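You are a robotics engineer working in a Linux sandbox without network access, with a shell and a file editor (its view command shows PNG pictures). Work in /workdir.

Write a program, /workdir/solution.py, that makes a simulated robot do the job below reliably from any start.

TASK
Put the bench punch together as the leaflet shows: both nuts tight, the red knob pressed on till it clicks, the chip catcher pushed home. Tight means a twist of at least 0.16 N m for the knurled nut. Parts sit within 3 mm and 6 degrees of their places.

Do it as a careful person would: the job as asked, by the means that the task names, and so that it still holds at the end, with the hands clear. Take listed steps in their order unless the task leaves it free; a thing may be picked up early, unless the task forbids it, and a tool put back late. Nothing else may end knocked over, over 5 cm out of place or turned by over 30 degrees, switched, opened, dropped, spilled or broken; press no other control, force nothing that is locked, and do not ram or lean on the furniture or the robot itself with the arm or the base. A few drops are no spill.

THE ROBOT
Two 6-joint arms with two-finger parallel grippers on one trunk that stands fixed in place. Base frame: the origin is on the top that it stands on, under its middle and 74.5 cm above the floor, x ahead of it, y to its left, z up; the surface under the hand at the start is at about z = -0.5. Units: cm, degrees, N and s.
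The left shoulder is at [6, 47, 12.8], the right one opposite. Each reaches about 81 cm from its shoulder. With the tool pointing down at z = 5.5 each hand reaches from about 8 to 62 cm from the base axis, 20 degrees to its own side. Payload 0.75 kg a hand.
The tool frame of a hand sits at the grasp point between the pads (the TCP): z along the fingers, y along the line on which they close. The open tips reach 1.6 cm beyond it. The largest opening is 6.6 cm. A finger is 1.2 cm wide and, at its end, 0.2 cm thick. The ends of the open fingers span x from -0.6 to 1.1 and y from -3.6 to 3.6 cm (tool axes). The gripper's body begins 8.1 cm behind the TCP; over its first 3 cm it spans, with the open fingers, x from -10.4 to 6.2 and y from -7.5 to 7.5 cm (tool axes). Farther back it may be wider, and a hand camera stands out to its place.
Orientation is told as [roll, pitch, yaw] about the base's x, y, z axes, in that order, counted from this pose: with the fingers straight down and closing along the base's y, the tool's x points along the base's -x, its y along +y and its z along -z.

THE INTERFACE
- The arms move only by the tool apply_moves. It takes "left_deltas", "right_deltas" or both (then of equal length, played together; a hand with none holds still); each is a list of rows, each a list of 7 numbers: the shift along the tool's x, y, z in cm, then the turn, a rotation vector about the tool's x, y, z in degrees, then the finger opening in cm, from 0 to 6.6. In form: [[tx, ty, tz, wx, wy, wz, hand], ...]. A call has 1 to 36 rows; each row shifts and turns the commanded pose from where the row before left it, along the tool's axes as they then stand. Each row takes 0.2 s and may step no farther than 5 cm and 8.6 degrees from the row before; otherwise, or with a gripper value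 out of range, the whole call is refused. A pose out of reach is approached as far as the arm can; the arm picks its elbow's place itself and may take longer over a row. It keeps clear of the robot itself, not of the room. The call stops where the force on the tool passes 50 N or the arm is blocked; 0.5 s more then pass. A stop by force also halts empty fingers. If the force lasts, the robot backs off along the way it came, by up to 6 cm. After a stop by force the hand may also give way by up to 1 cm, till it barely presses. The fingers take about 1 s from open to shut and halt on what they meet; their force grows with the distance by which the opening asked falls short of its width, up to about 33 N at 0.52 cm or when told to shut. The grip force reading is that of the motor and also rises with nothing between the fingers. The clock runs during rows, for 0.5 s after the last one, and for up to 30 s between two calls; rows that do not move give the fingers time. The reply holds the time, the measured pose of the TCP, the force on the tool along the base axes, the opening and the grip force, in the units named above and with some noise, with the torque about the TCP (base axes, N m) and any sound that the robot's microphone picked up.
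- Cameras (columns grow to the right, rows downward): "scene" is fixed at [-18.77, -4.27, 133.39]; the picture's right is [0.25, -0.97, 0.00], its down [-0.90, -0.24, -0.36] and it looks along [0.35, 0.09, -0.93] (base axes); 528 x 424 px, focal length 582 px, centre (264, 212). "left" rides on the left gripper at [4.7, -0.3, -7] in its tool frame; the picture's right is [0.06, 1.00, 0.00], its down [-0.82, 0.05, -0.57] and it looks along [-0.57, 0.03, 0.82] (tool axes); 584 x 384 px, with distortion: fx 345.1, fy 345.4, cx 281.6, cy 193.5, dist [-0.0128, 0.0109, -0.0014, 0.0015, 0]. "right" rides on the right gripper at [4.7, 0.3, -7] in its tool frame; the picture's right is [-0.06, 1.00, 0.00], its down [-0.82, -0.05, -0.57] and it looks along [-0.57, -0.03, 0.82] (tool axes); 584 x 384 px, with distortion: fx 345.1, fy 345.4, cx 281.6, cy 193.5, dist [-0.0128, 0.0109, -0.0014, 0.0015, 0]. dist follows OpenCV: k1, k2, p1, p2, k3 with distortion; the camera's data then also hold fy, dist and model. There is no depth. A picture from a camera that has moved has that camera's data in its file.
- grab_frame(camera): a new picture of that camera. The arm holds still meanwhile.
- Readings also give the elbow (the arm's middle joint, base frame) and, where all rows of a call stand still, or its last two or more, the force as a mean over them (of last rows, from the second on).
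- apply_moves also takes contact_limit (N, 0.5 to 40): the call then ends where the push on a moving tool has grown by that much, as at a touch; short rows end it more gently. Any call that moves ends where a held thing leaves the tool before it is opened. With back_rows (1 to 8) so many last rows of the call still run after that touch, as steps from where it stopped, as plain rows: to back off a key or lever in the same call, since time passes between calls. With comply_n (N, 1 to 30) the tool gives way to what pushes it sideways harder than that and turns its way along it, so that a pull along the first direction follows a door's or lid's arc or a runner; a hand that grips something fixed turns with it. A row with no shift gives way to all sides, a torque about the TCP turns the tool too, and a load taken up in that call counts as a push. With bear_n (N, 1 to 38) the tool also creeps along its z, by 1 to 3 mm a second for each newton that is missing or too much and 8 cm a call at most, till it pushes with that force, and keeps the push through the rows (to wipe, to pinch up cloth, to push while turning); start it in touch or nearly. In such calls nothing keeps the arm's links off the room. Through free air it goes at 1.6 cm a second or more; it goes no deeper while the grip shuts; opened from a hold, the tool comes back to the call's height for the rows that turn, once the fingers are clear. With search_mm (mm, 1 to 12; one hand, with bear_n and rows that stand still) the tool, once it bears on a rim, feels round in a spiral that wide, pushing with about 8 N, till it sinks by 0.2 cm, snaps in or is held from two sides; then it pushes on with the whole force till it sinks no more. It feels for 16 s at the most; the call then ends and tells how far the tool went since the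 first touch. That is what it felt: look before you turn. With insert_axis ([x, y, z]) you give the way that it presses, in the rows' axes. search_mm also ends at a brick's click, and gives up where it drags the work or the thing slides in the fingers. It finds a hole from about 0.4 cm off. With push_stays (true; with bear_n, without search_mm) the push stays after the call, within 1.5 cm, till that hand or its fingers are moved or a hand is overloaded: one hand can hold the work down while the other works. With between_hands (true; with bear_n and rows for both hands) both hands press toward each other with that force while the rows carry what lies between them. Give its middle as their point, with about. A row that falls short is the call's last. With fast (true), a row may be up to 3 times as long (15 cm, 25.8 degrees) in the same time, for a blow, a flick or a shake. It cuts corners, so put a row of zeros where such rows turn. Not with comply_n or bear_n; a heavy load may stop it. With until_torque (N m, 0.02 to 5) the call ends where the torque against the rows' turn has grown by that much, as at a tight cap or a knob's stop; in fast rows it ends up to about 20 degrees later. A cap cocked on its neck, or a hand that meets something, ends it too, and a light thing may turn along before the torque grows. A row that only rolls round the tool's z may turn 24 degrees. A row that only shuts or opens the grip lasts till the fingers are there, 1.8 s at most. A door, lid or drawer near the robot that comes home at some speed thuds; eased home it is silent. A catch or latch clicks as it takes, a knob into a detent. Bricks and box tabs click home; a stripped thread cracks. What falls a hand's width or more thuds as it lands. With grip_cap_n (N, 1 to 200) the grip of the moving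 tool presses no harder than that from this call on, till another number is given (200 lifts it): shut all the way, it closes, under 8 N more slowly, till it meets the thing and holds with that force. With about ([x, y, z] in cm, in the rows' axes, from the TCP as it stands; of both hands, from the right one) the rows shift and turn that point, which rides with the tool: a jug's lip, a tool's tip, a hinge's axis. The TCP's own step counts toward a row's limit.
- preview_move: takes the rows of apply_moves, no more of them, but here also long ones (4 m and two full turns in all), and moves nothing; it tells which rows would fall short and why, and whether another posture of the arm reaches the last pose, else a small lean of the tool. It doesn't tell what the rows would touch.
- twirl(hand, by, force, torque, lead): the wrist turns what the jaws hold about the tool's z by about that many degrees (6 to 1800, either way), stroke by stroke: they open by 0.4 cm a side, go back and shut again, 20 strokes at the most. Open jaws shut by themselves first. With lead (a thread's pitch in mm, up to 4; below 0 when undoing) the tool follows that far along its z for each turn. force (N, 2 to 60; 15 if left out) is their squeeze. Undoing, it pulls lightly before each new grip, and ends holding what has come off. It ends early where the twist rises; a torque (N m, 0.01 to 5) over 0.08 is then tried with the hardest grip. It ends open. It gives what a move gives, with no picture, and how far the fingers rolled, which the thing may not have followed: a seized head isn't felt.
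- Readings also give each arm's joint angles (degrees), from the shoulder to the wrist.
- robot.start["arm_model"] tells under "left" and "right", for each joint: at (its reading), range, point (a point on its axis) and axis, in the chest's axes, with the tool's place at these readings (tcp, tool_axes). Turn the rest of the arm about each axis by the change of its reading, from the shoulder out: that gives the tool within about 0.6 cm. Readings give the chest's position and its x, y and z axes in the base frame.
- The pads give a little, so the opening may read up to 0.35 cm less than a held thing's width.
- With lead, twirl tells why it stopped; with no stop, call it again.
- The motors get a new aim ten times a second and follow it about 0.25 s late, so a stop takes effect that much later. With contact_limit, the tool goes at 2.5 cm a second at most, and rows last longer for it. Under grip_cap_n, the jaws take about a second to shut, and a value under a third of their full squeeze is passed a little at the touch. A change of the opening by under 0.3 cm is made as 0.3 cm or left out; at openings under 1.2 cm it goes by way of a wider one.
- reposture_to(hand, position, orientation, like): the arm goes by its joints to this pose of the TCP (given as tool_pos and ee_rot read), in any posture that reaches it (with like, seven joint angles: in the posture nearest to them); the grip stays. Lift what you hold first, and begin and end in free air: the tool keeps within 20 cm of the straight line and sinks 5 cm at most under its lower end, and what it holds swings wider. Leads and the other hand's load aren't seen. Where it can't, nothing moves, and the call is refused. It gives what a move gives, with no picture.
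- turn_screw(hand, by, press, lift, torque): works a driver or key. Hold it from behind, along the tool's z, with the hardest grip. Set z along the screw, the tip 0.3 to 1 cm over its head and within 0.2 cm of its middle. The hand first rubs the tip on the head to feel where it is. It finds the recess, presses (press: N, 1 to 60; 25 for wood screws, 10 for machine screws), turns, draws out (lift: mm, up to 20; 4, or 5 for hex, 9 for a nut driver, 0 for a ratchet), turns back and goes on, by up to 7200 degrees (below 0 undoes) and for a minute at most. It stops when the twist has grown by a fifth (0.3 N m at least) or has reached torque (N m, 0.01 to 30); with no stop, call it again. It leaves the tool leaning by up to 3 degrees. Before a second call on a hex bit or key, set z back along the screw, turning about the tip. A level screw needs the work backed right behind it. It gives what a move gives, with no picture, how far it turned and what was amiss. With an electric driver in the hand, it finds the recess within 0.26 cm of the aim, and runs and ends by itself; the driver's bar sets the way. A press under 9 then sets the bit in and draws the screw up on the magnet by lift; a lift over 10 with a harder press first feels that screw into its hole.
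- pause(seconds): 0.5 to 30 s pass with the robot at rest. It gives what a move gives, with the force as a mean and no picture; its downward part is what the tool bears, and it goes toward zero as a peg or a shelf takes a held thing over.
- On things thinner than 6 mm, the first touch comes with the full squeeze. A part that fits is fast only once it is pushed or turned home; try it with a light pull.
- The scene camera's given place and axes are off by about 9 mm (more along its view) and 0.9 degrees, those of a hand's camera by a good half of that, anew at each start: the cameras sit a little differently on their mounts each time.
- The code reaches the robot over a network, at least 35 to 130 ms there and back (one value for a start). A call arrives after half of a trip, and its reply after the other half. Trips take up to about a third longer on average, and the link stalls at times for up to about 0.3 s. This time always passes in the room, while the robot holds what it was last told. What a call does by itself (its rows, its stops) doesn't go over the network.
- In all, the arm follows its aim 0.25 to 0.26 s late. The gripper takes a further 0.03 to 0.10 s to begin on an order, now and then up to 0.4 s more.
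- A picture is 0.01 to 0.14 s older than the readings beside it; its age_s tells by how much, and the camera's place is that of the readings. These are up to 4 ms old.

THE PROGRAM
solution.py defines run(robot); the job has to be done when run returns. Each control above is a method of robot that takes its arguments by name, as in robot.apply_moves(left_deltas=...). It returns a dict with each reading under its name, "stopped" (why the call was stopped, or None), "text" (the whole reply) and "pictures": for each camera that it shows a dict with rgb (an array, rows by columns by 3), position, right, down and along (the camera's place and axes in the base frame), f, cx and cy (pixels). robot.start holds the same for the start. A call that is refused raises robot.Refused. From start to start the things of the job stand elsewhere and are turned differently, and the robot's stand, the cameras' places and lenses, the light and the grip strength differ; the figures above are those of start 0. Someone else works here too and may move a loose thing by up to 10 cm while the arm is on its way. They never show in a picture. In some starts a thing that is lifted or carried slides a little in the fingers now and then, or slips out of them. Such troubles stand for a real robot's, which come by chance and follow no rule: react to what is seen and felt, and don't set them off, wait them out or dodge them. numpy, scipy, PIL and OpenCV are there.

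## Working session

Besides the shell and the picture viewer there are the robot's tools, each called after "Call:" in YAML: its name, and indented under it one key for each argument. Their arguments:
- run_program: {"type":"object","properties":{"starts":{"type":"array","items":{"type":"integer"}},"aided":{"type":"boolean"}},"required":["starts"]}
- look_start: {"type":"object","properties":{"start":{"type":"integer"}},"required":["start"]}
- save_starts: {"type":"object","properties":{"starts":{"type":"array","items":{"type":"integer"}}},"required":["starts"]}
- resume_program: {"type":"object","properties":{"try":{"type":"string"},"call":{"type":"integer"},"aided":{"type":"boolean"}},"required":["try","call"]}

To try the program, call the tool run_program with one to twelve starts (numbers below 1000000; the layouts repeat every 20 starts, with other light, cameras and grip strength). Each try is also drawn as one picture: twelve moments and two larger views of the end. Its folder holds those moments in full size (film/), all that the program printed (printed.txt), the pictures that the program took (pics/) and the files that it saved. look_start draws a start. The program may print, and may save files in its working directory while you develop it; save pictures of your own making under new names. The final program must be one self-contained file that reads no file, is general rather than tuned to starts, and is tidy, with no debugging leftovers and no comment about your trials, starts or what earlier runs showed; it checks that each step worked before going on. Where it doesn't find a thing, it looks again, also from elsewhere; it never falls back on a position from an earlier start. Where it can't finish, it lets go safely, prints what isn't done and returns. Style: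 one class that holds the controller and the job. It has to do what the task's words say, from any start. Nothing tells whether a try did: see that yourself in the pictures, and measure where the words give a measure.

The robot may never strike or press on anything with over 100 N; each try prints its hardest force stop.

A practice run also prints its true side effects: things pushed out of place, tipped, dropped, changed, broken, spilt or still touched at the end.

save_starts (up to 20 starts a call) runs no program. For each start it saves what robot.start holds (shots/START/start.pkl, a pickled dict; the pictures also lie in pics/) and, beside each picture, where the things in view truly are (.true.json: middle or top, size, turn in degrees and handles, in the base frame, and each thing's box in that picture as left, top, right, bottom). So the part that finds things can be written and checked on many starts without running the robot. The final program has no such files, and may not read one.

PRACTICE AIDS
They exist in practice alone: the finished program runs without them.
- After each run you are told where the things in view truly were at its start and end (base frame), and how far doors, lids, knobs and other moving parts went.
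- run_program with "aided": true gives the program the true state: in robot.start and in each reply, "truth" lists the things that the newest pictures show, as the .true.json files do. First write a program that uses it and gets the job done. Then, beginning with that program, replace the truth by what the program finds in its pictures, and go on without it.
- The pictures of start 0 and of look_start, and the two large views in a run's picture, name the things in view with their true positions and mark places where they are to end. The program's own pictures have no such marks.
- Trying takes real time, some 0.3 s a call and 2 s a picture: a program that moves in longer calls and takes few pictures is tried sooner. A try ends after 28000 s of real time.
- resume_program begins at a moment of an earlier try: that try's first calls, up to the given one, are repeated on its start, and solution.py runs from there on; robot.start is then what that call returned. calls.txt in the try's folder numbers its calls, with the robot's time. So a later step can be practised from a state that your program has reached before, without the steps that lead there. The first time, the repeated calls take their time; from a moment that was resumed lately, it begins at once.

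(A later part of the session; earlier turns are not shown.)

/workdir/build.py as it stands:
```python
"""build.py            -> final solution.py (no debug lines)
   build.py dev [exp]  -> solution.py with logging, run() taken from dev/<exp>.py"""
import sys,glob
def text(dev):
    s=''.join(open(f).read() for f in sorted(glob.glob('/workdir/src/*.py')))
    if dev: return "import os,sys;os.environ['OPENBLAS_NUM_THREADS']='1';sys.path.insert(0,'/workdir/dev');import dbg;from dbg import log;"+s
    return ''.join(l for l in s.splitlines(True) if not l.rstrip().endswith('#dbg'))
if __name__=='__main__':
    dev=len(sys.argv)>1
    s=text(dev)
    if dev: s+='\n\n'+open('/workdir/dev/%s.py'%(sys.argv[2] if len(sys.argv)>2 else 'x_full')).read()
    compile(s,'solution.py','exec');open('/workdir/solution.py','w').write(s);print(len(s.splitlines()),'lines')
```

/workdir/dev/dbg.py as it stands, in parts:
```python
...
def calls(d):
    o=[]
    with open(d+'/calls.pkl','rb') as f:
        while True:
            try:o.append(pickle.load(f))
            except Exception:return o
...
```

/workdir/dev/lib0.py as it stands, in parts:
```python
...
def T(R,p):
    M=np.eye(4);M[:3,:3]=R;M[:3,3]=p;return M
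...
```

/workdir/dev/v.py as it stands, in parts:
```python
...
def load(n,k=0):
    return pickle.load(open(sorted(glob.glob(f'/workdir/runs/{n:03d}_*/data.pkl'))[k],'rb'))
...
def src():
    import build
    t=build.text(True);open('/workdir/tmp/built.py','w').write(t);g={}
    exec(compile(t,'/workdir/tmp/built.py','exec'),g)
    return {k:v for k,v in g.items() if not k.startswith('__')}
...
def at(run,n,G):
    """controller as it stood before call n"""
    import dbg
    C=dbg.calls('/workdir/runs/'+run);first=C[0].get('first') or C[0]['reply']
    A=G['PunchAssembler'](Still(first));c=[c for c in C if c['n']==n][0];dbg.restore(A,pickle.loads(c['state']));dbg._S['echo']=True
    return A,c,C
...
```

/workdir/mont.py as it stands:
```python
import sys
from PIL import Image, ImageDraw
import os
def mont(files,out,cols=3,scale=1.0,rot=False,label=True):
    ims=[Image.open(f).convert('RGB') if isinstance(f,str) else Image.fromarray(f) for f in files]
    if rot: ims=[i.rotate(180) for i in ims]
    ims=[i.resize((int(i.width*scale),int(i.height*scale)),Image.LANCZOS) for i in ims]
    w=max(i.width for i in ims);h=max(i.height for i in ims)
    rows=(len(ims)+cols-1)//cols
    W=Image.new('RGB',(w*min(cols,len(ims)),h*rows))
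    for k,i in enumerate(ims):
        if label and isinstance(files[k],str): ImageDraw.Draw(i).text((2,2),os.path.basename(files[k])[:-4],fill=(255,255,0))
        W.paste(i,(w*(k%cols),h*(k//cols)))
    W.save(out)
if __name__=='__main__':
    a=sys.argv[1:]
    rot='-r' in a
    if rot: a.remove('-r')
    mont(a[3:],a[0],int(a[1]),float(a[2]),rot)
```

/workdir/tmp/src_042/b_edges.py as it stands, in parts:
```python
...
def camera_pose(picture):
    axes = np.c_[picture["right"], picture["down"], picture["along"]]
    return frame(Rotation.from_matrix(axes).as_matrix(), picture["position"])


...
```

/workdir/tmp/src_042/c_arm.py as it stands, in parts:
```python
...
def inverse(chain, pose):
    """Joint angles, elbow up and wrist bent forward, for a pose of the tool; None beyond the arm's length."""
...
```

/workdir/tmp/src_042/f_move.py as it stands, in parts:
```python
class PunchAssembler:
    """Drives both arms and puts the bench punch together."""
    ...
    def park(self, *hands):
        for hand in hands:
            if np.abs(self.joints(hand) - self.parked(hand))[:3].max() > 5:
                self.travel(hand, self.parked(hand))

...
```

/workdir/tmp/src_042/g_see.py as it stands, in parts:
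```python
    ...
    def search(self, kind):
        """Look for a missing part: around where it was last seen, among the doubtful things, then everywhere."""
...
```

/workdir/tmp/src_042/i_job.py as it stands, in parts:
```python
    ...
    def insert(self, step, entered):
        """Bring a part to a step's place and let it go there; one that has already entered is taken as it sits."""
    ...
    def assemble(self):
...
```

Call:
run_program:
  starts: [100,104,105,106,107,110]

```text
start 100: the program ran to its end; ended at 1707 s after 812 calls; force stops 0; side effects: none; picture: runs/042_start100/film.png
truly, at the start (base frame, cm): bench punch base middle [31.2, 5.2, 5.4], turned 178.0 degrees; chip catcher middle [26.9, 46.1, 1.2], turned -37.0 degrees; guide block middle [45.5, 35.6, 2.2], turned -88.0 degrees; press bar middle [37.9, 35.2, 2.3], turned -88.0 degrees; die bush middle [22.0, -19.5, 1.1], turned -13.0 degrees; cutter pin middle [24.7, -24.1, 2.6], turned -132.0 degrees; die bush middle [35.0, -19.0, 1.2], turned 79.0 degrees; punch spring middle [43.8, -9.1, 0.7], turned 133.0 degrees; cutter pin middle [40.6, -20.7, 2.6], turned 80.0 degrees; knurled nut middle [22.7, -9.1, 0.2], turned -113.0 degrees; knurled nut middle [32.0, -11.3, 0.6], turned 57.0 degrees; palm knob middle [26.6, 29.7, 1.6], turned 29.0 degrees; punch bar board middle [35.7, 35.1, 0.4], turned -88.0 degrees; punch leaflet middle [62.3, 17.1, 12.7], turned -92.0 degrees; punch parts board middle [35.2, -20.6, 1.3], turned -92.0 degrees
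truly, at the end (base frame, cm): bench punch base middle [30.5, 6.1, 5.4], turned -177.0 degrees; chip catcher middle [30.4, 8.4, 1.1], turned -177.0 degrees; guide block middle [30.6, 6.2, 5.0], turned 3.0 degrees; press bar middle [30.5, 6.1, 10.0], turned 3.0 degrees; die bush middle [26.5, 5.9, 2.9], turned 5.0 degrees; punch spring middle [34.6, 6.3, 6.7], turned -132.0 degrees; cutter pin middle [26.6, 6.0, 6.6], turned -115.0 degrees; die bush middle [34.6, 6.4, 2.9], turned -172.0 degrees; punch spring middle [26.6, 6.0, 6.7], turned 151.0 degrees; cutter pin middle [34.6, 6.4, 6.6], turned 113.0 degrees; knurled nut middle [40.7, 6.6, 10.9], turned -93.0 degrees; knurled nut middle [20.3, 5.6, 10.9], turned 149.0 degrees; palm knob middle [30.5, 6.1, 11.5], turned 17.0 degrees; punch bar board middle [35.7, 35.1, 0.4], turned -88.0 degrees; punch parts board middle [35.2, -20.6, 1.3], turned -92.0 degrees
The bench punch is together.

start 104: the program ran to its end; ended at 1594 s after 777 calls; force stops 0; side effects: none; picture: runs/042_start104/film.png
truly, at the start (base frame, cm): bench punch base middle [26.2, -4.3, 5.6], turned 159.0 degrees; chip catcher middle [19.9, 27.2, 1.3], turned -78.0 degrees; guide block middle [46.1, 26.7, 1.9], turned -122.0 degrees; press bar middle [33.8, 18.7, 2.5], turned -92.0 degrees; die bush middle [18.0, -24.4, 1.3], turned 108.0 degrees; punch spring middle [23.1, -34.9, 1.6], turned -49.0 degrees; cutter pin middle [35.6, -24.5, 2.8], turned 120.0 degrees; die bush middle [31.0, -40.3, 1.3], turned 169.0 degrees; punch spring middle [36.2, -32.7, 1.6], turned 0.0 degrees; cutter pin middle [27.8, -33.3, 2.8], turned -122.0 degrees; knurled nut middle [21.7, -39.6, 1.1], turned -86.0 degrees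; knurled nut middle [28.5, -23.4, 0.8], turned 162.0 degrees; punch bar board middle [31.6, 18.8, 0.5], turned -92.0 degrees; punch leaflet middle [55.8, -9.2, 12.9], turned -92.0 degrees; punch parts board middle [29.8, -32.6, 1.4], turned -92.0 degrees
truly, at the end (base frame, cm): bench punch base middle [26.6, -2.8, 5.6], turned 153.0 degrees; chip catcher middle [27.6, -0.8, 1.2], turned 153.0 degrees; guide block middle [26.5, -2.7, 5.1], turned 153.0 degrees; press bar middle [26.7, -2.8, 10.2], turned -27.0 degrees; knurled nut middle [17.4, 1.8, 11.1], turned -37.0 degrees; knurled nut middle [35.7, -7.4, 11.1], turned -63.0 degrees; palm knob middle [26.7, -2.8, 11.7], turned -134.0 degrees; punch parts board middle [29.8, -32.6, 1.4], turned -92.0 degrees; punch bar board middle [31.7, 18.9, 0.5], turned -93.0 degrees
The bench punch is together.

start 105: the program ran to its end; ended at 1694 s after 822 calls; force stops 0; side effects: none; picture: runs/042_start105/film.png
truly, at the start (base frame, cm): bench punch base middle [23.1, -2.7, 5.7], turned -176.0 degrees; chip catcher middle [20.6, 33.3, 1.5], turned 6.0 degrees; guide block middle [40.3, 21.2, 2.5], turned -99.0 degrees; press bar middle [32.8, 22.4, 2.6], turned -99.0 degrees; die bush middle [11.4, -20.1, 0.8], turned -89.0 degrees; punch spring middle [25.9, -35.6, 1.8], turned -62.0 degrees; cutter pin middle [23.3, -22.4, 2.9], turned 121.0 degrees; die bush middle [29.8, -22.4, 1.4], turned 117.0 degrees; punch spring middle [17.8, -26.4, 1.8], turned -116.0 degrees; cutter pin middle [36.5, -32.7, 2.9], turned -95.0 degrees; knurled nut middle [18.9, -31.1, 1.3], turned -35.0 degrees; knurled nut middle [35.6, -19.0, 1.0], turned 173.0 degrees; palm knob middle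 [18.8, 14.9, 1.9], turned -29.0 degrees; punch bar board middle [30.7, 22.7, 0.7], turned -99.0 degrees; punch parts board middle [27.3, -28.4, 1.6], turned -95.0 degrees; punch leaflet middle [54.7, -7.2, 13.0], turned -94.0 degrees
truly, at the end (base frame, cm): bench punch base middle [23.1, -2.3, 5.7], turned -176.0 degrees; chip catcher middle [23.0, 0.0, 1.4], turned -176.0 degrees; guide block middle [23.0, -2.2, 5.3], turned 4.0 degrees; press bar middle [23.1, -2.3, 10.3], turned 4.0 degrees; die bush middle [19.2, -2.5, 3.2], turned -122.0 degrees; punch spring middle [19.1, -2.5, 6.9], turned -14.0 degrees; cutter pin middle [27.0, -1.9, 6.9], turned 125.0 degrees; die bush middle [27.1, -1.9, 3.2], turned 164.0 degrees; punch spring middle [27.0, -2.0, 6.9], turned -112.0 degrees; cutter pin middle [19.0, -2.4, 6.9], turned -46.0 degrees; knurled nut middle [33.3, -1.6, 11.2], turned -15.0 degrees; knurled nut middle [12.9, -2.9, 11.2], turned 106.0 degrees; palm knob middle [23.1, -2.3, 11.8], turned -25.0 degrees; punch parts board middle [27.3, -28.4, 1.6], turned -94.0 degrees; punch bar board middle [30.6, 22.7, 0.7], turned -99.0 degrees
The bench punch is together.

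start 106: the program ran to its end; ended at 2061 s after 980 calls; force stops 0; side effects: none; picture: runs/042_start106/film.png
truly, at the start (base frame, cm): bench punch base middle [33.1, -3.2, 5.6], turned -32.0 degrees; chip catcher middle [24.8, 35.5, 1.3], turned -84.0 degrees; guide block middle [45.0, 28.2, 2.3], turned 91.0 degrees; press bar middle [36.4, 22.6, 2.5], turned -91.0 degrees; die bush middle [40.9, -29.5, 1.3], turned 3.0 degrees; punch spring middle [30.5, -28.3, 1.7], turned -172.0 degrees; cutter pin middle [22.5, -23.6, 2.8], turned 139.0 degrees; die bush middle [32.2, -35.6, 1.3], turned -64.0 degrees; punch spring middle [38.3, -36.0, 1.7], turned 44.0 degrees; cutter pin middle [32.3, -22.7, 2.8], turned -150.0 degrees; knurled nut middle [27.1, -22.7, 1.2], turned -34.0 degrees; knurled nut middle [20.8, -33.9, 0.7], turned -178.0 degrees; palm knob middle [24.6, 23.0, 1.8], turned 128.0 degrees; punch bar board middle [34.2, 22.6, 0.6], turned -91.0 degrees; punch parts board middle [35.2, -29.2, 1.5], turned -91.0 degrees; punch leaflet middle [60.2, -12.0, 12.9], turned -91.0 degrees
truly, at the end (base frame, cm): bench punch base middle [33.1, -3.2, 5.6], turned -31.0 degrees; chip catcher middle [31.9, -5.1, 1.3], turned -31.0 degrees; guide block middle [33.1, -3.2, 5.2], turned -31.0 degrees; press bar middle [33.1, -3.2, 10.2], turned -31.0 degrees; punch spring middle [29.7, -1.2, 6.9], turned -158.0 degrees; punch spring middle [36.5, -5.2, 6.9], turned 89.0 degrees; knurled nut middle [24.3, 2.1, 11.1], turned 21.0 degrees; knurled nut middle [41.8, -8.4, 11.1], turned -88.0 degrees; palm knob middle [33.1, -3.2, 11.7], turned 127.0 degrees; punch parts board middle [35.2, -29.2, 1.5], turned -91.0 degrees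; punch bar board middle [34.2, 22.6, 0.6], turned -91.0 degrees
The bench punch is together.

start 107: the program ran to its end; ended at 1805 s after 856 calls; force stops 0; side effects: none; picture: runs/042_start107/film.png
truly, at the start (base frame, cm): bench punch base middle [29.4, 2.9, 5.3], turned -177.0 degrees; chip catcher middle [20.5, 38.1, 1.1], turned -122.0 degrees; guide block middle [41.4, 30.7, 2.1], turned -89.0 degrees; press bar middle [33.8, 30.6, 2.2], turned -89.0 degrees; die bush middle [23.8, -26.4, 1.0], turned 137.0 degrees; punch spring middle [21.1, -18.5, 1.4], turned -30.0 degrees; cutter pin middle [36.1, -19.6, 2.5], turned 167.0 degrees; die bush middle [34.9, -24.9, 1.0], turned 172.0 degrees; punch spring middle [36.9, -28.7, 1.4], turned 153.0 degrees; knurled nut middle [25.3, -14.6, 0.9], turned -120.0 degrees; knurled nut middle [36.7, -14.1, 0.9], turned 77.0 degrees; palm knob middle [21.9, 20.5, 1.5], turned 65.0 degrees; punch bar board middle [31.6, 30.6, 0.3], turned -89.0 degrees; punch parts board middle [34.5, -21.7, 1.2], turned -88.0 degrees; punch leaflet middle [58.9, 9.8, 12.6], turned -85.0 degrees
truly, at the end (base frame, cm): bench punch base middle [29.4, 3.4, 5.3], turned -172.0 degrees; chip catcher middle [29.1, 5.7, 0.9], turned -172.0 degrees; guide block middle [29.4, 3.4, 4.9], turned 8.0 degrees; press bar middle [29.4, 3.3, 9.9], turned 8.0 degrees; die bush middle [25.4, 2.8, 2.8], turned -170.0 degrees; punch spring middle [33.4, 3.9, 6.6], turned -21.0 degrees; cutter pin middle [33.4, 3.9, 6.5], turned 178.0 degrees; die bush middle [33.3, 3.8, 2.8], turned -105.0 degrees; punch spring middle [25.4, 2.8, 6.6], turned -168.0 degrees; cutter pin middle [25.4, 2.8, 6.5], turned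 163.0 degrees; knurled nut middle [39.5, 4.8, 10.8], turned -105.0 degrees; knurled nut middle [19.3, 2.0, 10.8], turned 121.0 degrees; palm knob middle [29.4, 3.3, 11.4], turned 58.0 degrees; punch bar board middle [31.6, 30.6, 0.3], turned -89.0 degrees; punch parts board middle [34.5, -21.7, 1.2], turned -88.0 degrees
The bench punch is together.

start 110: the program ran to its end; ended at 296 s after 132 calls; force stops 0; side effects: pp die1 is still touched; picture: runs/042_start110/film.png
truly, at the start (base frame, cm): bench punch base middle [31.6, -4.4, 5.7], turned -15.0 degrees; chip catcher middle [21.1, 31.7, 1.4], turned -85.0 degrees; guide block middle [48.1, 31.4, 1.3], turned 64.0 degrees; press bar middle [36.2, 24.7, 2.6], turned -88.0 degrees; die bush middle [29.2, -17.0, 0.7], turned -172.0 degrees; punch spring middle [43.8, -19.9, 1.7], turned -142.0 degrees; die bush middle [38.1, -29.0, 1.4], turned 14.0 degrees; cutter pin middle [45.3, -35.1, 2.9], turned 152.0 degrees; knurled nut middle [26.7, -31.6, 1.2], turned -88.0 degrees; palm knob middle [24.2, 14.7, 1.9], turned 3.0 degrees; punch parts board middle [35.6, -27.8, 1.5], turned -88.0 degrees; punch bar board middle [34.0, 24.6, 0.6], turned -88.0 degrees; punch leaflet middle [61.1, -4.1, 13.0], turned -89.0 degrees
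truly, at the end (base frame, cm): bench punch base middle [31.6, -4.4, 5.7], turned -15.0 degrees; chip catcher middle [21.1, 31.7, 1.4], turned -85.0 degrees; guide block middle [48.1, 31.4, 1.3], turned 64.0 degrees; press bar middle [36.2, 24.7, 2.6], turned -88.0 degrees; die bush middle [27.8, -3.3, 3.2], turned 127.0 degrees; cutter pin middle [23.8, -23.9, 2.9], turned 132.0 degrees; die bush middle [35.4, -5.7, 4.0], turned 34.0 degrees; punch spring middle [20.0, -29.8, 0.5], turned -88.0 degrees; knurled nut middle [21.4, -34.6, 0.7], turned -33.0 degrees; knurled nut middle [26.7, -31.6, 1.2], turned -88.0 degrees; palm knob middle [24.2, 14.7, 1.9], turned 3.0 degrees; punch parts board middle [35.6, -27.8, 1.5], turned -88.0 degrees; punch leaflet middle [61.1, -4.1, 13.0], turned -89.0 degrees; punch bar board middle [34.0, 24.6, 0.6], turned -88.0 degrees
Stopped, as out of the right arm's reach. Not fitted: bush, guide, spring, spring, pin, pin, bar, nut, nut, knob, catcher.
```

```bash
cd /workdir && ls runs/042_start110 | head; tail -30 runs/042_start110/calls.txt | cut -c1-420
```

```text
calls.txt
film
film.png
pics
printed.txt
solution.py
103 235.2 s apply_moves
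104 236.4 s apply_moves
105 239.4 s apply_moves
106 239.4 s grab_frame
107 244.0 s apply_moves
108 244.1 s grab_frame
109 245.8 s apply_moves
110 247.6 s apply_moves
111 249.4 s apply_moves
112 251.2 s apply_moves
113 255.2 s apply_moves
114 255.2 s grab_frame
115 257.1 s apply_moves
116 258.5 s apply_moves
117 260.5 s apply_moves
118 262.2 s apply_moves
119 264.0 s apply_moves
120 268.2 s apply_moves
121 270.2 s apply_moves
122 280.1 s apply_moves
123 280.1 s grab_frame
124 282.0 s apply_moves
125 283.4 s apply_moves
126 285.2 s apply_moves
127 287.0 s apply_moves
128 288.7 s apply_moves
129 292.1 s apply_moves
130 294.1 s apply_moves
131 294.2 s grab_frame
132 296.1 s apply_moves
```

View /workdir/runs/042_start110/film.png

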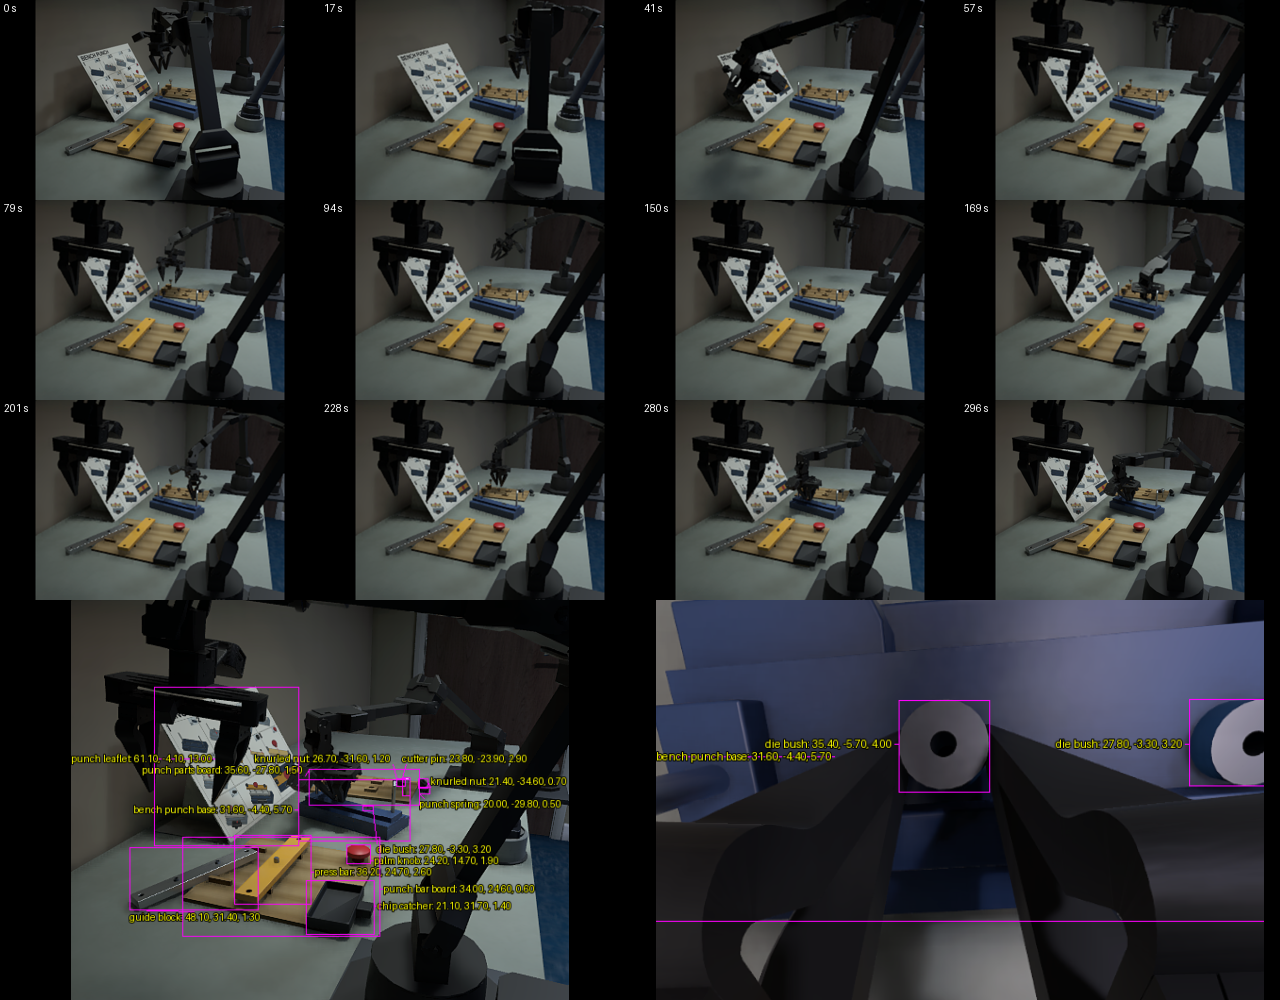

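```bash
cd /workdir && ls runs/042_start110/pics | tail -8; cat dev/x_full.py; cat dev/dbg.py; cat dev/v.py | head -80
```

```text
131_right.json
131_right.png
137_right.json
137_right.png
148_right.json
148_right.png
156_right.json
156_right.png
import traceback
def run(robot):
    robot=dbg.Spy(robot);A=PunchAssembler(robot);dbg._S['A']=A
    try: A.assemble()
    except Exception: log(traceback.format_exc());print('EXC')
import os,pickle,time,numpy as np,cv2
cv2.setNumThreads(1)
_S={'A':None,'n':0}
def fmt(a):
    if isinstance(a,(float,np.floating)): return '%.2f'%a
    if isinstance(a,np.ndarray): return '['+' '.join('%.2f'%x for x in a.ravel())+']'
    return str(a)
def log(*a):
    A=_S['A'];t=A.reply['time'] if A else 0
    line='%4d %5.0f %4.0f '%(_S['n'],t,time.process_time())+' '.join(fmt(x) for x in a)
    if _S.get('echo'): print(line)
    else: open('log.txt','a').write(line+'\n')
def state(A):
    ix=lambda t:None if t is None else [o is t for o in A.things].index(True)
    return dict(table=A.table,things=[{k:v for k,v in vars(t).items() if k not in('shape','views')} for t in A.things],
        hands=[{**{k:v for k,v in vars(h).items() if k not in('held',)},'held':ix(h.held)} for h in A.hands])
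def restore(A,s):
    A.table=s['table']
    mk=type(A).__init__.__globals__['make_thing'];A.things=[mk(d['kind']) for d in s['things']];A.base=A.all_of('base')[0]
    for t,d in zip(A.things,s['things']): vars(t).update(d)
    for h,d in zip(A.hands,s['hands']):
        vars(h).update(d);h.held=None if d['held'] is None else A.things[d['held']]
def keep(A,hand,picture): pass
class Spy:
    """records every call with the controller's state before it"""
    def __init__(s,robot,first=None):
        s.r=robot;s.start=robot.start;s.Refused=robot.Refused;s.truth={}
        s.f=open('calls.pkl','wb');pickle.dump(dict(n=0,name='start',reply=robot.start,first=first),s.f);s.last=robot.start.get('truth')
    def __getattr__(s,name):
        def call(**kw):
            st=pickle.dumps(state(_S['A'])) if _S['A'] else None
            r=getattr(s.r,name)(**kw);_S['n']+=1
            if r.get('truth'): s.last=r['truth']
            q=dict(r);q['pictures']={c:{k:v for k,v in p.items() if k!='rgb'} for c,p in (r.get('pictures') or {}).items()}
            pickle.dump(dict(n=_S['n'],name=name,kw=kw,reply=q,state=st),s.f);s.f.flush()
            extra=[l for l in r['text'].split('\n') if l.strip() and not l.startswith(('left_','right_','chest','time')) and 'joints allow' not in l]
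            if name!='grab_frame' and (extra or r['stopped']): log('  >>',name,r['stopped'],' / '.join(extra)[:400])
            return r
        return call
def calls(d):
    o=[]
    with open(d+'/calls.pkl','rb') as f:
        while True:
            try:o.append(pickle.load(f))
            except Exception:return o
KIND={'bench punch base':'base','chip catcher':'catcher','guide block':'guide','press bar':'bar','die bush':'bush','punch spring':'spring','cutter pin':'pin','knurled nut':'nut','palm knob':'knob','punch parts board':'parts board','punch bar board':'bar board','punch leaflet':'leaflet'}
def resume(robot,cls,run,n):
    """controller as it stood after call n of an earlier run"""
    C=calls('/workdir/runs/'+run);now=robot.start
    first=C[0].get('first') or C[0]['reply']
    spy=Spy(robot,first);spy.start=first;A=cls(spy)
    c=([c for c in C if c['n']==n+1] or C[-1:])[0];restore(A,pickle.loads(c['state']))
    for h,d in zip(A.hands,pickle.loads([c for c in C if c['n']==n][0]['state'])['hands']): h.aim,h.play,h.opening=d['aim'],d['play'],d['opening']
    A.take_readings([c for c in C if c['n']<=n and 'left_tool_pos' in c['reply']][-1]['reply']);_S['A']=A;_S['n']=n
    return A
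def truth(A,kind):
    L=getattr(A.robot,'last',None) or [];b=[t for t in L if KIND[t['name']]=='base']
    if not b: return ''
    a=np.radians(b[0]['yaw']);R=np.array([[np.cos(a),np.sin(a),0],[-np.sin(a),np.cos(a),0],[0,0,1]]);o=np.r_[b[0]['centre'][:2],b[0]['foot_top_z'][0]]
    R=A.base.pose[:3,:3].T
    P=[(R@(t['centre']-o),(t['tilt'],t['yaw'])) for t in L if KIND[t['name']]==kind]
    return 'TRUE '+' '.join(fmt(p)+'t%d y%d'%t for p,t in P if abs(p[0])<14 and abs(p[1])<12)+' base '+fmt(o-A.base.pose[:3,3])
def trace():
    import traceback;return traceback.format_exc()
import sys,pickle,glob; sys.path.insert(0,'/workdir'); sys.path.insert(0,'/workdir/dev')
import numpy as np, cv2
from mont import mont
from lib0 import *
np.set_printoptions(precision=3,suppress=True,linewidth=170)
def load(n,k=0):
    return pickle.load(open(sorted(glob.glob(f'/workdir/runs/{n:03d}_*/data.pkl'))[k],'rb'))
def show(ims,cols=3,scale=1.0,rot=True,out='/workdir/tmp/a.png',gamma=0.7,labels=None):
    o=[]
    for k,i in enumerate(ims):
        i=(255*(np.asarray(i)/255.)**gamma).astype(np.uint8)
        if rot: i=np.ascontiguousarray(i[::-1,::-1])
        if labels is not None: cv2.putText(i,str(labels[k]),(2,14),0,0.5,(255,255,0),1)
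        o.append(i)
    mont(o,out,cols,scale)
def src():
    import build
    t=build.text(True);open('/workdir/tmp/built.py','w').write(t);g={}
    exec(compile(t,'/workdir/tmp/built.py','exec'),g)
    return {k:v for k,v in g.items() if not k.startswith('__')}
def draw(view,pix,box=None,zoom=2,colors=((255,0,0),(0,255,0),(0,255,255),(255,0,255),(255,255,0))):
    im=np.clip(view.rgb,0,255).astype(np.uint8)
    if box is not None:
        x0,y0,w,h=[int(b) for b in box]
        im=cv2.copyMakeBorder(im,1000,1000,1000,1000,cv2.BORDER_CONSTANT)[y0+1000:y0+1000+h,x0+1000:x0+1000+w]
    else: x0=y0=0
    im=cv2.resize(im,None,fx=zoom,fy=zoom,interpolation=cv2.INTER_CUBIC)
    for k,P in enumerate(pix):
        for u,v in P:
            u=int(round((u-x0+.5)*zoom-.5));v=int(round((v-y0+.5)*zoom-.5))
            if 0<=u<im.shape[1] and 0<=v<im.shape[0]: im[v:v+1+(zoom>=2),u:u+1+(zoom>=2)]=colors[k%len(colors)]
    return im
class Still:
    Refused=ValueError
    def __init__(s,start): s.start=start
def at(run,n,G):
    """controller as it stood before call n"""
    import dbg
    C=dbg.calls('/workdir/runs/'+run);first=C[0].get('first') or C[0]['reply']
    A=G['PunchAssembler'](Still(first));c=[c for c in C if c['n']==n][0];dbg.restore(A,pickle.loads(c['state']));dbg._S['echo']=True
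    return A,c,C
def replay(run,G,upto=None):
    """controller (state at the end or before call upto) and all hand views of a run; view.n = call number"""
    import dbg,os
    C=dbg.calls('/workdir/runs/'+run);first=C[0].get('first') or C[0]['reply']
    A=G['PunchAssembler'](Still(first));dbg._S['echo']=True
    c=[c for c in C if c.get('state') and (upto is None or c['n']<=upto)][-1];dbg.restore(A,pickle.loads(c['state']))
    files=[f for f in sorted(glob.glob(f'/workdir/runs/{run}/pics/*.png'),key=lambda f:int(os.path.basename(f).split('_')[0])) if not os.path.basename(f).startswith('000_')]
    grabs=[c for c in C if c['name']=='grab_frame'];files=files[len(files)-len(grabs):] if C[0].get('first') else files
    class V(dict):
        def __missing__(s,n):
            c,f=s.idx[n];cam=c['kw']['camera'];p=dict(c['reply']['pictures'][cam]);p['rgb']=cv2.imread(f)[:,:,::-1]
            v=G['make_view'](p);v.n=n;v.file=f;v.picture=p;v.hand=None;v.load=None;v.fixed=np.linalg.inv(G['camera_pose'](p))
            if cam!='scene':
                S=pickle.loads(c['state']);st=S['hands'][cam=='right'];h=A.hands[cam=='right']
                v.hand,v.read,v.width=h,G['inverse'](h.chain,G['camera_pose'](p)@h.told_mount),st['width']
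                v.load=None if st['held'] is None else (G['make_thing'](S['things'][st['held']]['kind']),st['grip'])
                G['mask_fingers'](v,h.finger_mount,st['width'])
            s[n]=v;return v
    views=V();views.idx={c['n']:(c,f) for c,f in zip(grabs,files)}
    return A,views,C
def closeups(run):
    """[(kind, seed point, [call numbers of views])] and the survey's call numbers"""
    import dbg
    C=dbg.calls('/workdir/runs/'+run);g=[c['n'] for c in C if c['name']=='grab_frame' and c['kw']['camera']!='scene']
    sc=[c['n'] for c in C if c['name']=='grab_frame' and c['kw']['camera']=='scene'][-1];out=[]
    for l in open(f'/workdir/runs/{run}/log.txt'):
        w=l.replace('[','').replace(']','').split()
        if len(w)>6 and w[3]=='VIEW' and int(w[5]): out.append((w[4],np.array(w[6:9],float),[n for n in g if n<=int(w[0])][-int(w[5]):]))
    return out,[n for n in g if n<sc],sc
def crop(A,G,v,p,pix=(),size=5.5,out=200):
    q=G['apply'](A.camera(v),p);c=G['project'](v,q);w=int(size*345/q[2]);return cv2.resize(draw(v,pix,(c[0]-w/2,c[1]-w/2,w,w),out/w),(out,out),interpolation=cv2.INTER_NEAREST)
```

```bash
cd /workdir && cat > dev/x_short.py <<'EOF'
import traceback
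class Stop(BaseException): pass
def run(robot):
    robot=dbg.Spy(robot);A=PunchAssembler(robot);dbg._S['A']=A
    old=A.do_step
    def do_step(step):
        if step.number>=2: raise Stop
        old(step)
    A.do_step=do_step
    try: A.assemble()
    except Stop: A.park(*A.hands)
    except Exception: log(traceback.format_exc());print('EXC')
EOF
python3 build.py dev x_short
```

```text
1939 lines
```

Call:
run_program:
  starts: [110]
  aided: true

```text
start 110: the program ran to its end; ended at 385 s after 176 calls; force stops 0; side effects: none; picture: runs/043_start110/film.png
truly, at the start (base frame, cm): bench punch base middle [31.6, -4.4, 5.7], turned -15.0 degrees; chip catcher middle [21.1, 31.7, 1.4], turned -85.0 degrees; guide block middle [48.1, 31.4, 1.3], turned 64.0 degrees; press bar middle [36.2, 24.7, 2.6], turned -88.0 degrees; die bush middle [29.2, -17.0, 0.7], turned -172.0 degrees; punch spring middle [43.8, -19.9, 1.7], turned -142.0 degrees; die bush middle [38.1, -29.0, 1.4], turned 14.0 degrees; cutter pin middle [45.3, -35.1, 2.9], turned 152.0 degrees; knurled nut middle [26.7, -31.6, 1.2], turned -88.0 degrees; palm knob middle [24.2, 14.7, 1.9], turned 3.0 degrees; punch parts board middle [35.6, -27.8, 1.5], turned -88.0 degrees; punch bar board middle [34.0, 24.6, 0.6], turned -88.0 degrees; punch leaflet middle [61.1, -4.1, 13.0], turned -89.0 degrees
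truly, at the end (base frame, cm): bench punch base middle [31.6, -4.4, 5.7], turned -15.0 degrees; chip catcher middle [21.1, 31.7, 1.4], turned -85.0 degrees; guide block middle [48.1, 31.4, 1.3], turned 64.0 degrees; press bar middle [36.2, 24.7, 2.6], turned -88.0 degrees; punch spring middle [43.8, -19.9, 1.7], turned -142.0 degrees; cutter pin middle [23.8, -23.9, 2.9], turned 132.0 degrees; die bush middle [27.8, -3.4, 3.2], turned 29.0 degrees; punch spring middle [20.0, -29.8, 0.5], turned -88.0 degrees; cutter pin middle [45.3, -35.1, 2.9], turned 152.0 degrees; knurled nut middle [21.4, -34.6, 0.7], turned -33.0 degrees; knurled nut middle [26.7, -31.6, 1.2], turned -88.0 degrees; palm knob middle [24.2, 14.7, 1.9], turned 3.0 degrees; punch parts board middle [35.6, -27.8, 1.5], turned -88.0 degrees; punch bar board middle [34.0, 24.6, 0.6], turned -88.0 degrees
```

```bash
cd /workdir && tail -42 runs/043_start110/log.txt | cut -c1-230; cat > tmp/t.py <<'EOF'
import sys,json,glob;sys.path.insert(0,'/workdir/dev')
import v,numpy as np
G=v.src();globals().update(G)
A,c,C=v.at('043_start110',120,G)
h=A.hands[1];print('offsets',h.offsets,'crook',h.chain.crook,h.chain.upper,h.chain.fore)
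for f in sorted(glob.glob('runs/042_start110/pics/*right.json'))[-4:]:
    p=json.load(open(f));T=camera_pose(p)@h.told_mount;q=inverse(h.chain,T)
    w=T[:3,3]-h.chain.hand*T[:3,2]-h.chain.shoulder
    print(f,q,T[:3,3],T[:3,2],norm(w))
EOF
python3 tmp/t.py
```

```text
  90   195   64   trace 13:0.0 13:0.0 13:0.0 13:0.0 13:0.0
  90   195   64 confirm bush 0.99 12.96 0.01 [-0.00 -0.00 -0.01 0.24 0.23 0.00] TRUE [-4.03 -0.03 3.50]t0 y29 base [-0.43 -0.07 0.08]
  90   195   64 DONE 0 bush
  94   205   65 inspect pin 2 pin 0.92 22.27 tilt 0.14 [45.72 -35.06 0.44] [0.01 -0.01 0.02]
 107   228   65   >> preview_move None every row is in reach
 112   233   65   >> preview_move None every row is in reach
 133   271   66   >> preview_move None every row is in reach
 138   276   66   >> preview_move None every row is in reach
 146   290   70 spot 7.22 [29.75 -16.50] ('bush', 6, 0.49)
 146   290   71 spot 3.92 [26.50 -16.75] ('spring', 9, 0.5)
 146   290   74 spot 6.56 [29.00 -16.50] ('bush', 5, 0.48)
 146   290   75 spot 3.52 [24.75 -14.25] ('bush', -18, 0.1)
 146   290   77 spot 2.94 [25.75 -17.50] ('bush', -8, 0.27)
 146   290   78 spot 2.30 [21.50 -14.75] ('bush', 0, 0.0)
 146   290   79 spot 1.73 [22.75 -18.75] ('nut', 2, 0.43)
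 146   290   80 spot 1.55 [32.50 40.75] ('nut', -11, 0.21)
 146   290   81 spot 1.48 [28.00 -13.25] ('bush', -15, 0.19)
 146   290   84 spot 4.98 [27.75 -17.00] ('bush', 10, 0.56)
 146   290   85 spot 2.26 [24.75 -15.75] ('spring', -7, 0.32)
 146   290   86 spot 2.20 [30.75 -15.75] ('bush', 4, 0.61)
 146   290   88 spot 1.52 [20.25 -14.25] ('bush', 0, 0.0)
 146   290   89 spot 1.47 [21.50 -19.25] ('spring', 6, 0.47)
 146   290   91 spot 1.35 [25.00 -19.00] ('spring', -2, 0.34)
 150   321   91 inspect bush 2 bush 0.76 12.44 tilt 90.29 [29.77 -17.75 0.65] [0.60 -1.07 0.98]
 151   327   93 plan bush 6.33 r40:5.3 r50:2.3 [35.62 -6.40]
 153   334   93   before grip 0.90 99.26 [-0.00 0.02 -0.01 0.00 0.02 0.00]
 157   341   93     sneak 3 [0.01 0.06 0.03] [-0.10 -0.14 -0.23 0.16 -0.20 -0.02]
 158   342   94   gripped bush 1.95 2.18
 160   345   94   in hand bush 0.97 65.00 True [0.03 0.01 -0.06 -0.02 -0.14 -0.01]
 162   352   94   in hand bush 0.96 64.59 True [-0.01 -0.00 0.02 0.15 0.72 0.08]
 162   352   94   base 0.90 323.80 True [-0.01 -0.08 0.02 0.13 -0.09 -0.04]
 166   359   94     sneak 3 [0.01 -0.20 -0.14] [-0.05 -0.09 0.16 -0.90 0.29 -0.94]
 166   359   94   hover 0 [0.06 -0.20 0.26]
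 167   363   94   down 0.00 [0.16 0.08 0.40]
 168   365   94   down -0.40 [0.12 0.29 0.22]
 169   365   94   in hand bush 0.97 63.93 True [-0.02 -0.00 -0.04 0.23 -4.50 0.12]
 169   365   94   base 0.85 264.73 True [0.01 0.00 0.02 0.24 -0.09 -0.01]
 169   365   94   seen [0.10 0.15 -0.56] TRUE [4.10 0.16 3.70]t3 y98 [-3.93 -0.01 3.50]t0 y29 base [-0.42 0.01 0.08]
 175   378   95   base 0.68 684.24 True [0.04 0.04 -0.02 -0.07 -0.19 0.08]
 175   378   95   trace 11:0.2 12:0.2 11:0.2 12:0.2 11:0.2
 175   378   95 confirm bush 0.95 11.45 0.20 [0.14 0.15 -0.02 -0.64 -1.11 0.00] TRUE [4.10 0.15 3.50]t0 y97 [-3.93 -0.00 3.50]t0 y29 base [-0.47 -0.03 0.08]
 175   378   95 DONE 1 bush
offsets [-0.356 -0.196  0.436  1.163 -1.835 -1.046] crook 11.225986068085412 30.586153730078582 29.99880330946553
runs/042_start110/pics/131_right.json [ 55.056  36.773  66.037  -1.842  79.365 -18.934] [35.858 -5.361  6.664] [ 0.004 -0.049 -0.999] 53.78620178333572
runs/042_start110/pics/137_right.json [ 55.002  37.381  67.049  -1.794  76.794 -18.414] [36.079 -5.091  5.587] [ 0.013 -0.035 -0.999] 53.53791058771336
runs/042_start110/pics/148_right.json [ 56.447  48.278  48.809  -4.985  95.53  -17.07 ] [36.054 -4.801  5.203] [-0.048 -0.229 -0.972] 57.355874604009706
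runs/042_start110/pics/156_right.json [ 57.285  57.764  32.923  -7.785 110.319 -17.436] [35.909 -5.123  4.931] [-0.087 -0.37  -0.925] 59.50228696464214
```

```bash
cd /workdir && cat dev/sub.py; grep -n "def mate" -A42 src/i_job.py src/h_hand.py | cut -c1-220 | sed 's/^src.[a-z_]*.py-//' ; grep -n "def reach" -A7 src/f_move.py
```

```text
def sub(f,a,b):
    f='/workdir/'+f;s=open(f).read();assert s.count(a)==1,(f,a,s.count(a));open(f,'w').write(s.replace(a,b))
def between(f,a,b,new):
    f='/workdir/'+f;s=open(f).read();i=s.index(a);j=s.index(b,i) if b else len(s);open(f,'w').write(s[:i]+new+s[j:])
src/i_job.py:31:    def mate(self, hand, seat, entry):
32-        """Offer the held part up to its hole or post, a little differently each time, until it sinks in."""
33-        kind, misses = hand.held.kind, []
34-        depth, hover = {"spring": (0.2, 1.8), "nut": (0.2, 1.8), "pin": (0.45, 3.6)}.get(kind, (0.4, 1.8))
35-
36-        def sunk():
37-            return np.clip(np.median(misses or entry), entry, entry + 0.25) - self.height(hand, place)
38-
39-        def astray():
40-            return norm(self.gaps(hand, place)[:, :2], axis=1).max()
41-
42-        self.carry(hand, self.base.pose @ seat @ shift(0, 0, entry + hover))
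43-        place = self.gauge(hand, seat)
44-        if kind == "pin":
45-            self.sneak(hand, place @ shift(0, 0, entry + 2.4) @ inv(hand.grip), 0.6 * EZ)
46-            self.lower(hand, place, entry + 1.2)
47-        for attempt in range(6 if kind == "spring" else 12):
48-            aside = turn(EZ, 137 * attempt)[:3, 0] * 0.04 * np.sqrt(attempt)
49-            self.sneak(hand, place @ shift(aside + (entry + 0.4) * EZ) @ inv(hand.grip), (0.6 if kind == "pin" else 1.0) * EZ)
50-            log("  hover", attempt, self.gaps(hand, place) - entry * EZ)  #dbg
51-            self.lower(hand, place, entry - 0.8)
52-            if kind != "spring" and 0 < sunk() < depth + 0.1 and astray() < 0.35:
53-                self.lower(hand, place, entry - 1.2, 0.2)
54-            if attempt % 2 and kind in ROUND and sunk() > -0.4 and astray() < 0.7 and (sunk() < 0.7 * depth or astray() > 0.35):
55-                misses.append(self.height(hand, place))
56-                self.feel_round(hand)
57-            place = self.gauge(hand, seat)
58-            log("  seen", self.gaps(hand, place) - entry * EZ, dbg.truth(self, kind))  #dbg
59-            if sunk() > depth and astray() < (0.35 if kind == "spring" else 0.6):
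60-                return place
61-            misses.append(self.height(hand, place))
62-            self.glide(hand, shift(0, 0, 0.9) @ self.tool(hand), 0.3)
63-        raise RuntimeError("the %s would not go in" % kind)
64-
65-    def slide_down(self, hand, seat, place):
66-        """Take a part that has entered down to its place, wiggling it over the posts' shoulders and wherever it binds.
67-
68-        If one end has caught, the part is set level again.
69-        """
70-        kind, shoulder, setbacks, bound = hand.held.kind, SHOULDER_Z - seat[2, 3], 0, False
71-        while (height := self.height(hand, place)) > SEATED + 0.03 * setbacks:
72-            if setbacks > 8 or height + seat[2, 3] > POST_Z:
73-                raise RuntimeError("the %s sticks" % kind)
226:    def reach(self, hand, pose):
227-        joints = inverse(hand.chain, pose)
228-        if joints is None:
229-            raise RuntimeError("out of the %s arm's reach" % hand.name)
230-        return joints
231-
232-    def glide(self, hand, pose, pace=1.0, **options):
233-        """Move the tool straight from where it truly is to a pose, by pace cm a row."""
```

```bash
cd /workdir && cat > tmp/t.py <<'EOF'
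import sys,glob,re;sys.path.insert(0,'/workdir/dev')
import numpy as np,dbg
rows=[]
for d in sorted(glob.glob('runs/03[89]_*')+glob.glob('runs/040_*')):
    C={c['n']:c for c in dbg.calls(d)};L=open(d+'/log.txt').read().split('\n');kind=None
    for i,l in enumerate(L):
        m=re.search(r'in hand (\w+)|gripped (\w+)',l)
        if m: kind=m.group(1) or m.group(2)
        if ' hover ' in l:
            n=int(l.split()[0]);att=int(l.split()[4]);h=np.array(l.split('[')[1].strip(']').split(),float)
            j=next((k for k in range(i+1,len(L)) if ' seen ' in L[k] or 'FAIL' in L[k] or ' hover ' in L[k]),None)
            if j is None or ' seen ' not in L[j]: continue
            s=np.array(L[j].split('[')[1].split(']')[0].split(),float)
            c=C[n];hand='left' if 'left_deltas' in c['kw'] else 'right';q=c['reply'][hand+'_joint angles']
            piv=[x for x in L[i:j] if 'in hand' in x];piv=float(piv[-1].split('[')[1].split()[4]) if piv else 0
            depth={"spring":.2,"nut":.2,"pin":.45}.get(kind,.4)
            rows.append((kind,att,np.linalg.norm(h[:2]),q[3],s[2]<-depth+.05,piv,d[5:],n))
import collections
for k in ('bush','guide','spring','pin','bar','nut','knob'):
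    R=[r for r in rows if r[0]==k];print(k,len(R),'ok',sum(r[4] for r in R),'| hover err<.06,.06-.1,>.1:',[(sum(r[4] for r in R if a<=r[2]<b),sum(1 for r in R if a<=r[2]<b)) for a,b in((0,.06),(.06,.1),(.1,9))],'| elbow<55,55-75,>75',[(sum(r[4] for r in R if a<=r[3]<b),sum(1 for r in R if a<=r[3]<b)) for a,b in((0,55),(55,75),(75,200))])
print([(r[0],r[5],r[6],r[7]) for r in rows if abs(r[5])>5])
EOF
python3 tmp/t.py
```

```text
bush 38 ok 28 | hover err<.06,.06-.1,>.1: [(np.int64(9), 11), (np.int64(4), 5), (np.int64(15), 22)] | elbow<55,55-75,>75 [(np.int64(2), 3), (np.int64(13), 19), (np.int64(13), 16)]
guide 27 ok 14 | hover err<.06,.06-.1,>.1: [(np.int64(3), 4), (np.int64(4), 5), (np.int64(7), 18)] | elbow<55,55-75,>75 [(np.int64(7), 15), (np.int64(6), 9), (np.int64(1), 3)]
spring 87 ok 42 | hover err<.06,.06-.1,>.1: [(np.int64(13), 18), (np.int64(7), 15), (np.int64(22), 54)] | elbow<55,55-75,>75 [(np.int64(3), 8), (np.int64(20), 40), (np.int64(19), 39)]
pin 31 ok 28 | hover err<.06,.06-.1,>.1: [(np.int64(9), 9), (np.int64(3), 4), (np.int64(16), 18)] | elbow<55,55-75,>75 [(np.int64(3), 3), (np.int64(15), 17), (np.int64(10), 11)]
bar 16 ok 13 | hover err<.06,.06-.1,>.1: [(np.int64(3), 5), (np.int64(2), 2), (np.int64(8), 9)] | elbow<55,55-75,>75 [(np.int64(7), 8), (np.int64(6), 8), (0, 0)]
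nut 29 ok 26 | hover err<.06,.06-.1,>.1: [(np.int64(10), 10), (np.int64(7), 8), (np.int64(9), 11)] | elbow<55,55-75,>75 [(np.int64(8), 9), (np.int64(9), 11), (np.int64(9), 9)]
knob 16 ok 13 | hover err<.06,.06-.1,>.1: [(np.int64(4), 5), (np.int64(3), 4), (np.int64(6), 7)] | elbow<55,55-75,>75 [(np.int64(3), 3), (np.int64(9), 12), (np.int64(1), 1)]
[('pin', 6.81, '039_start58', 436), ('spring', 6.64, '040_start61', 273), ('spring', 12.57, '040_start61', 416), ('spring', -5.12, '040_start61', 473), ('bush', -5.92, '040_start63', 142)]
```

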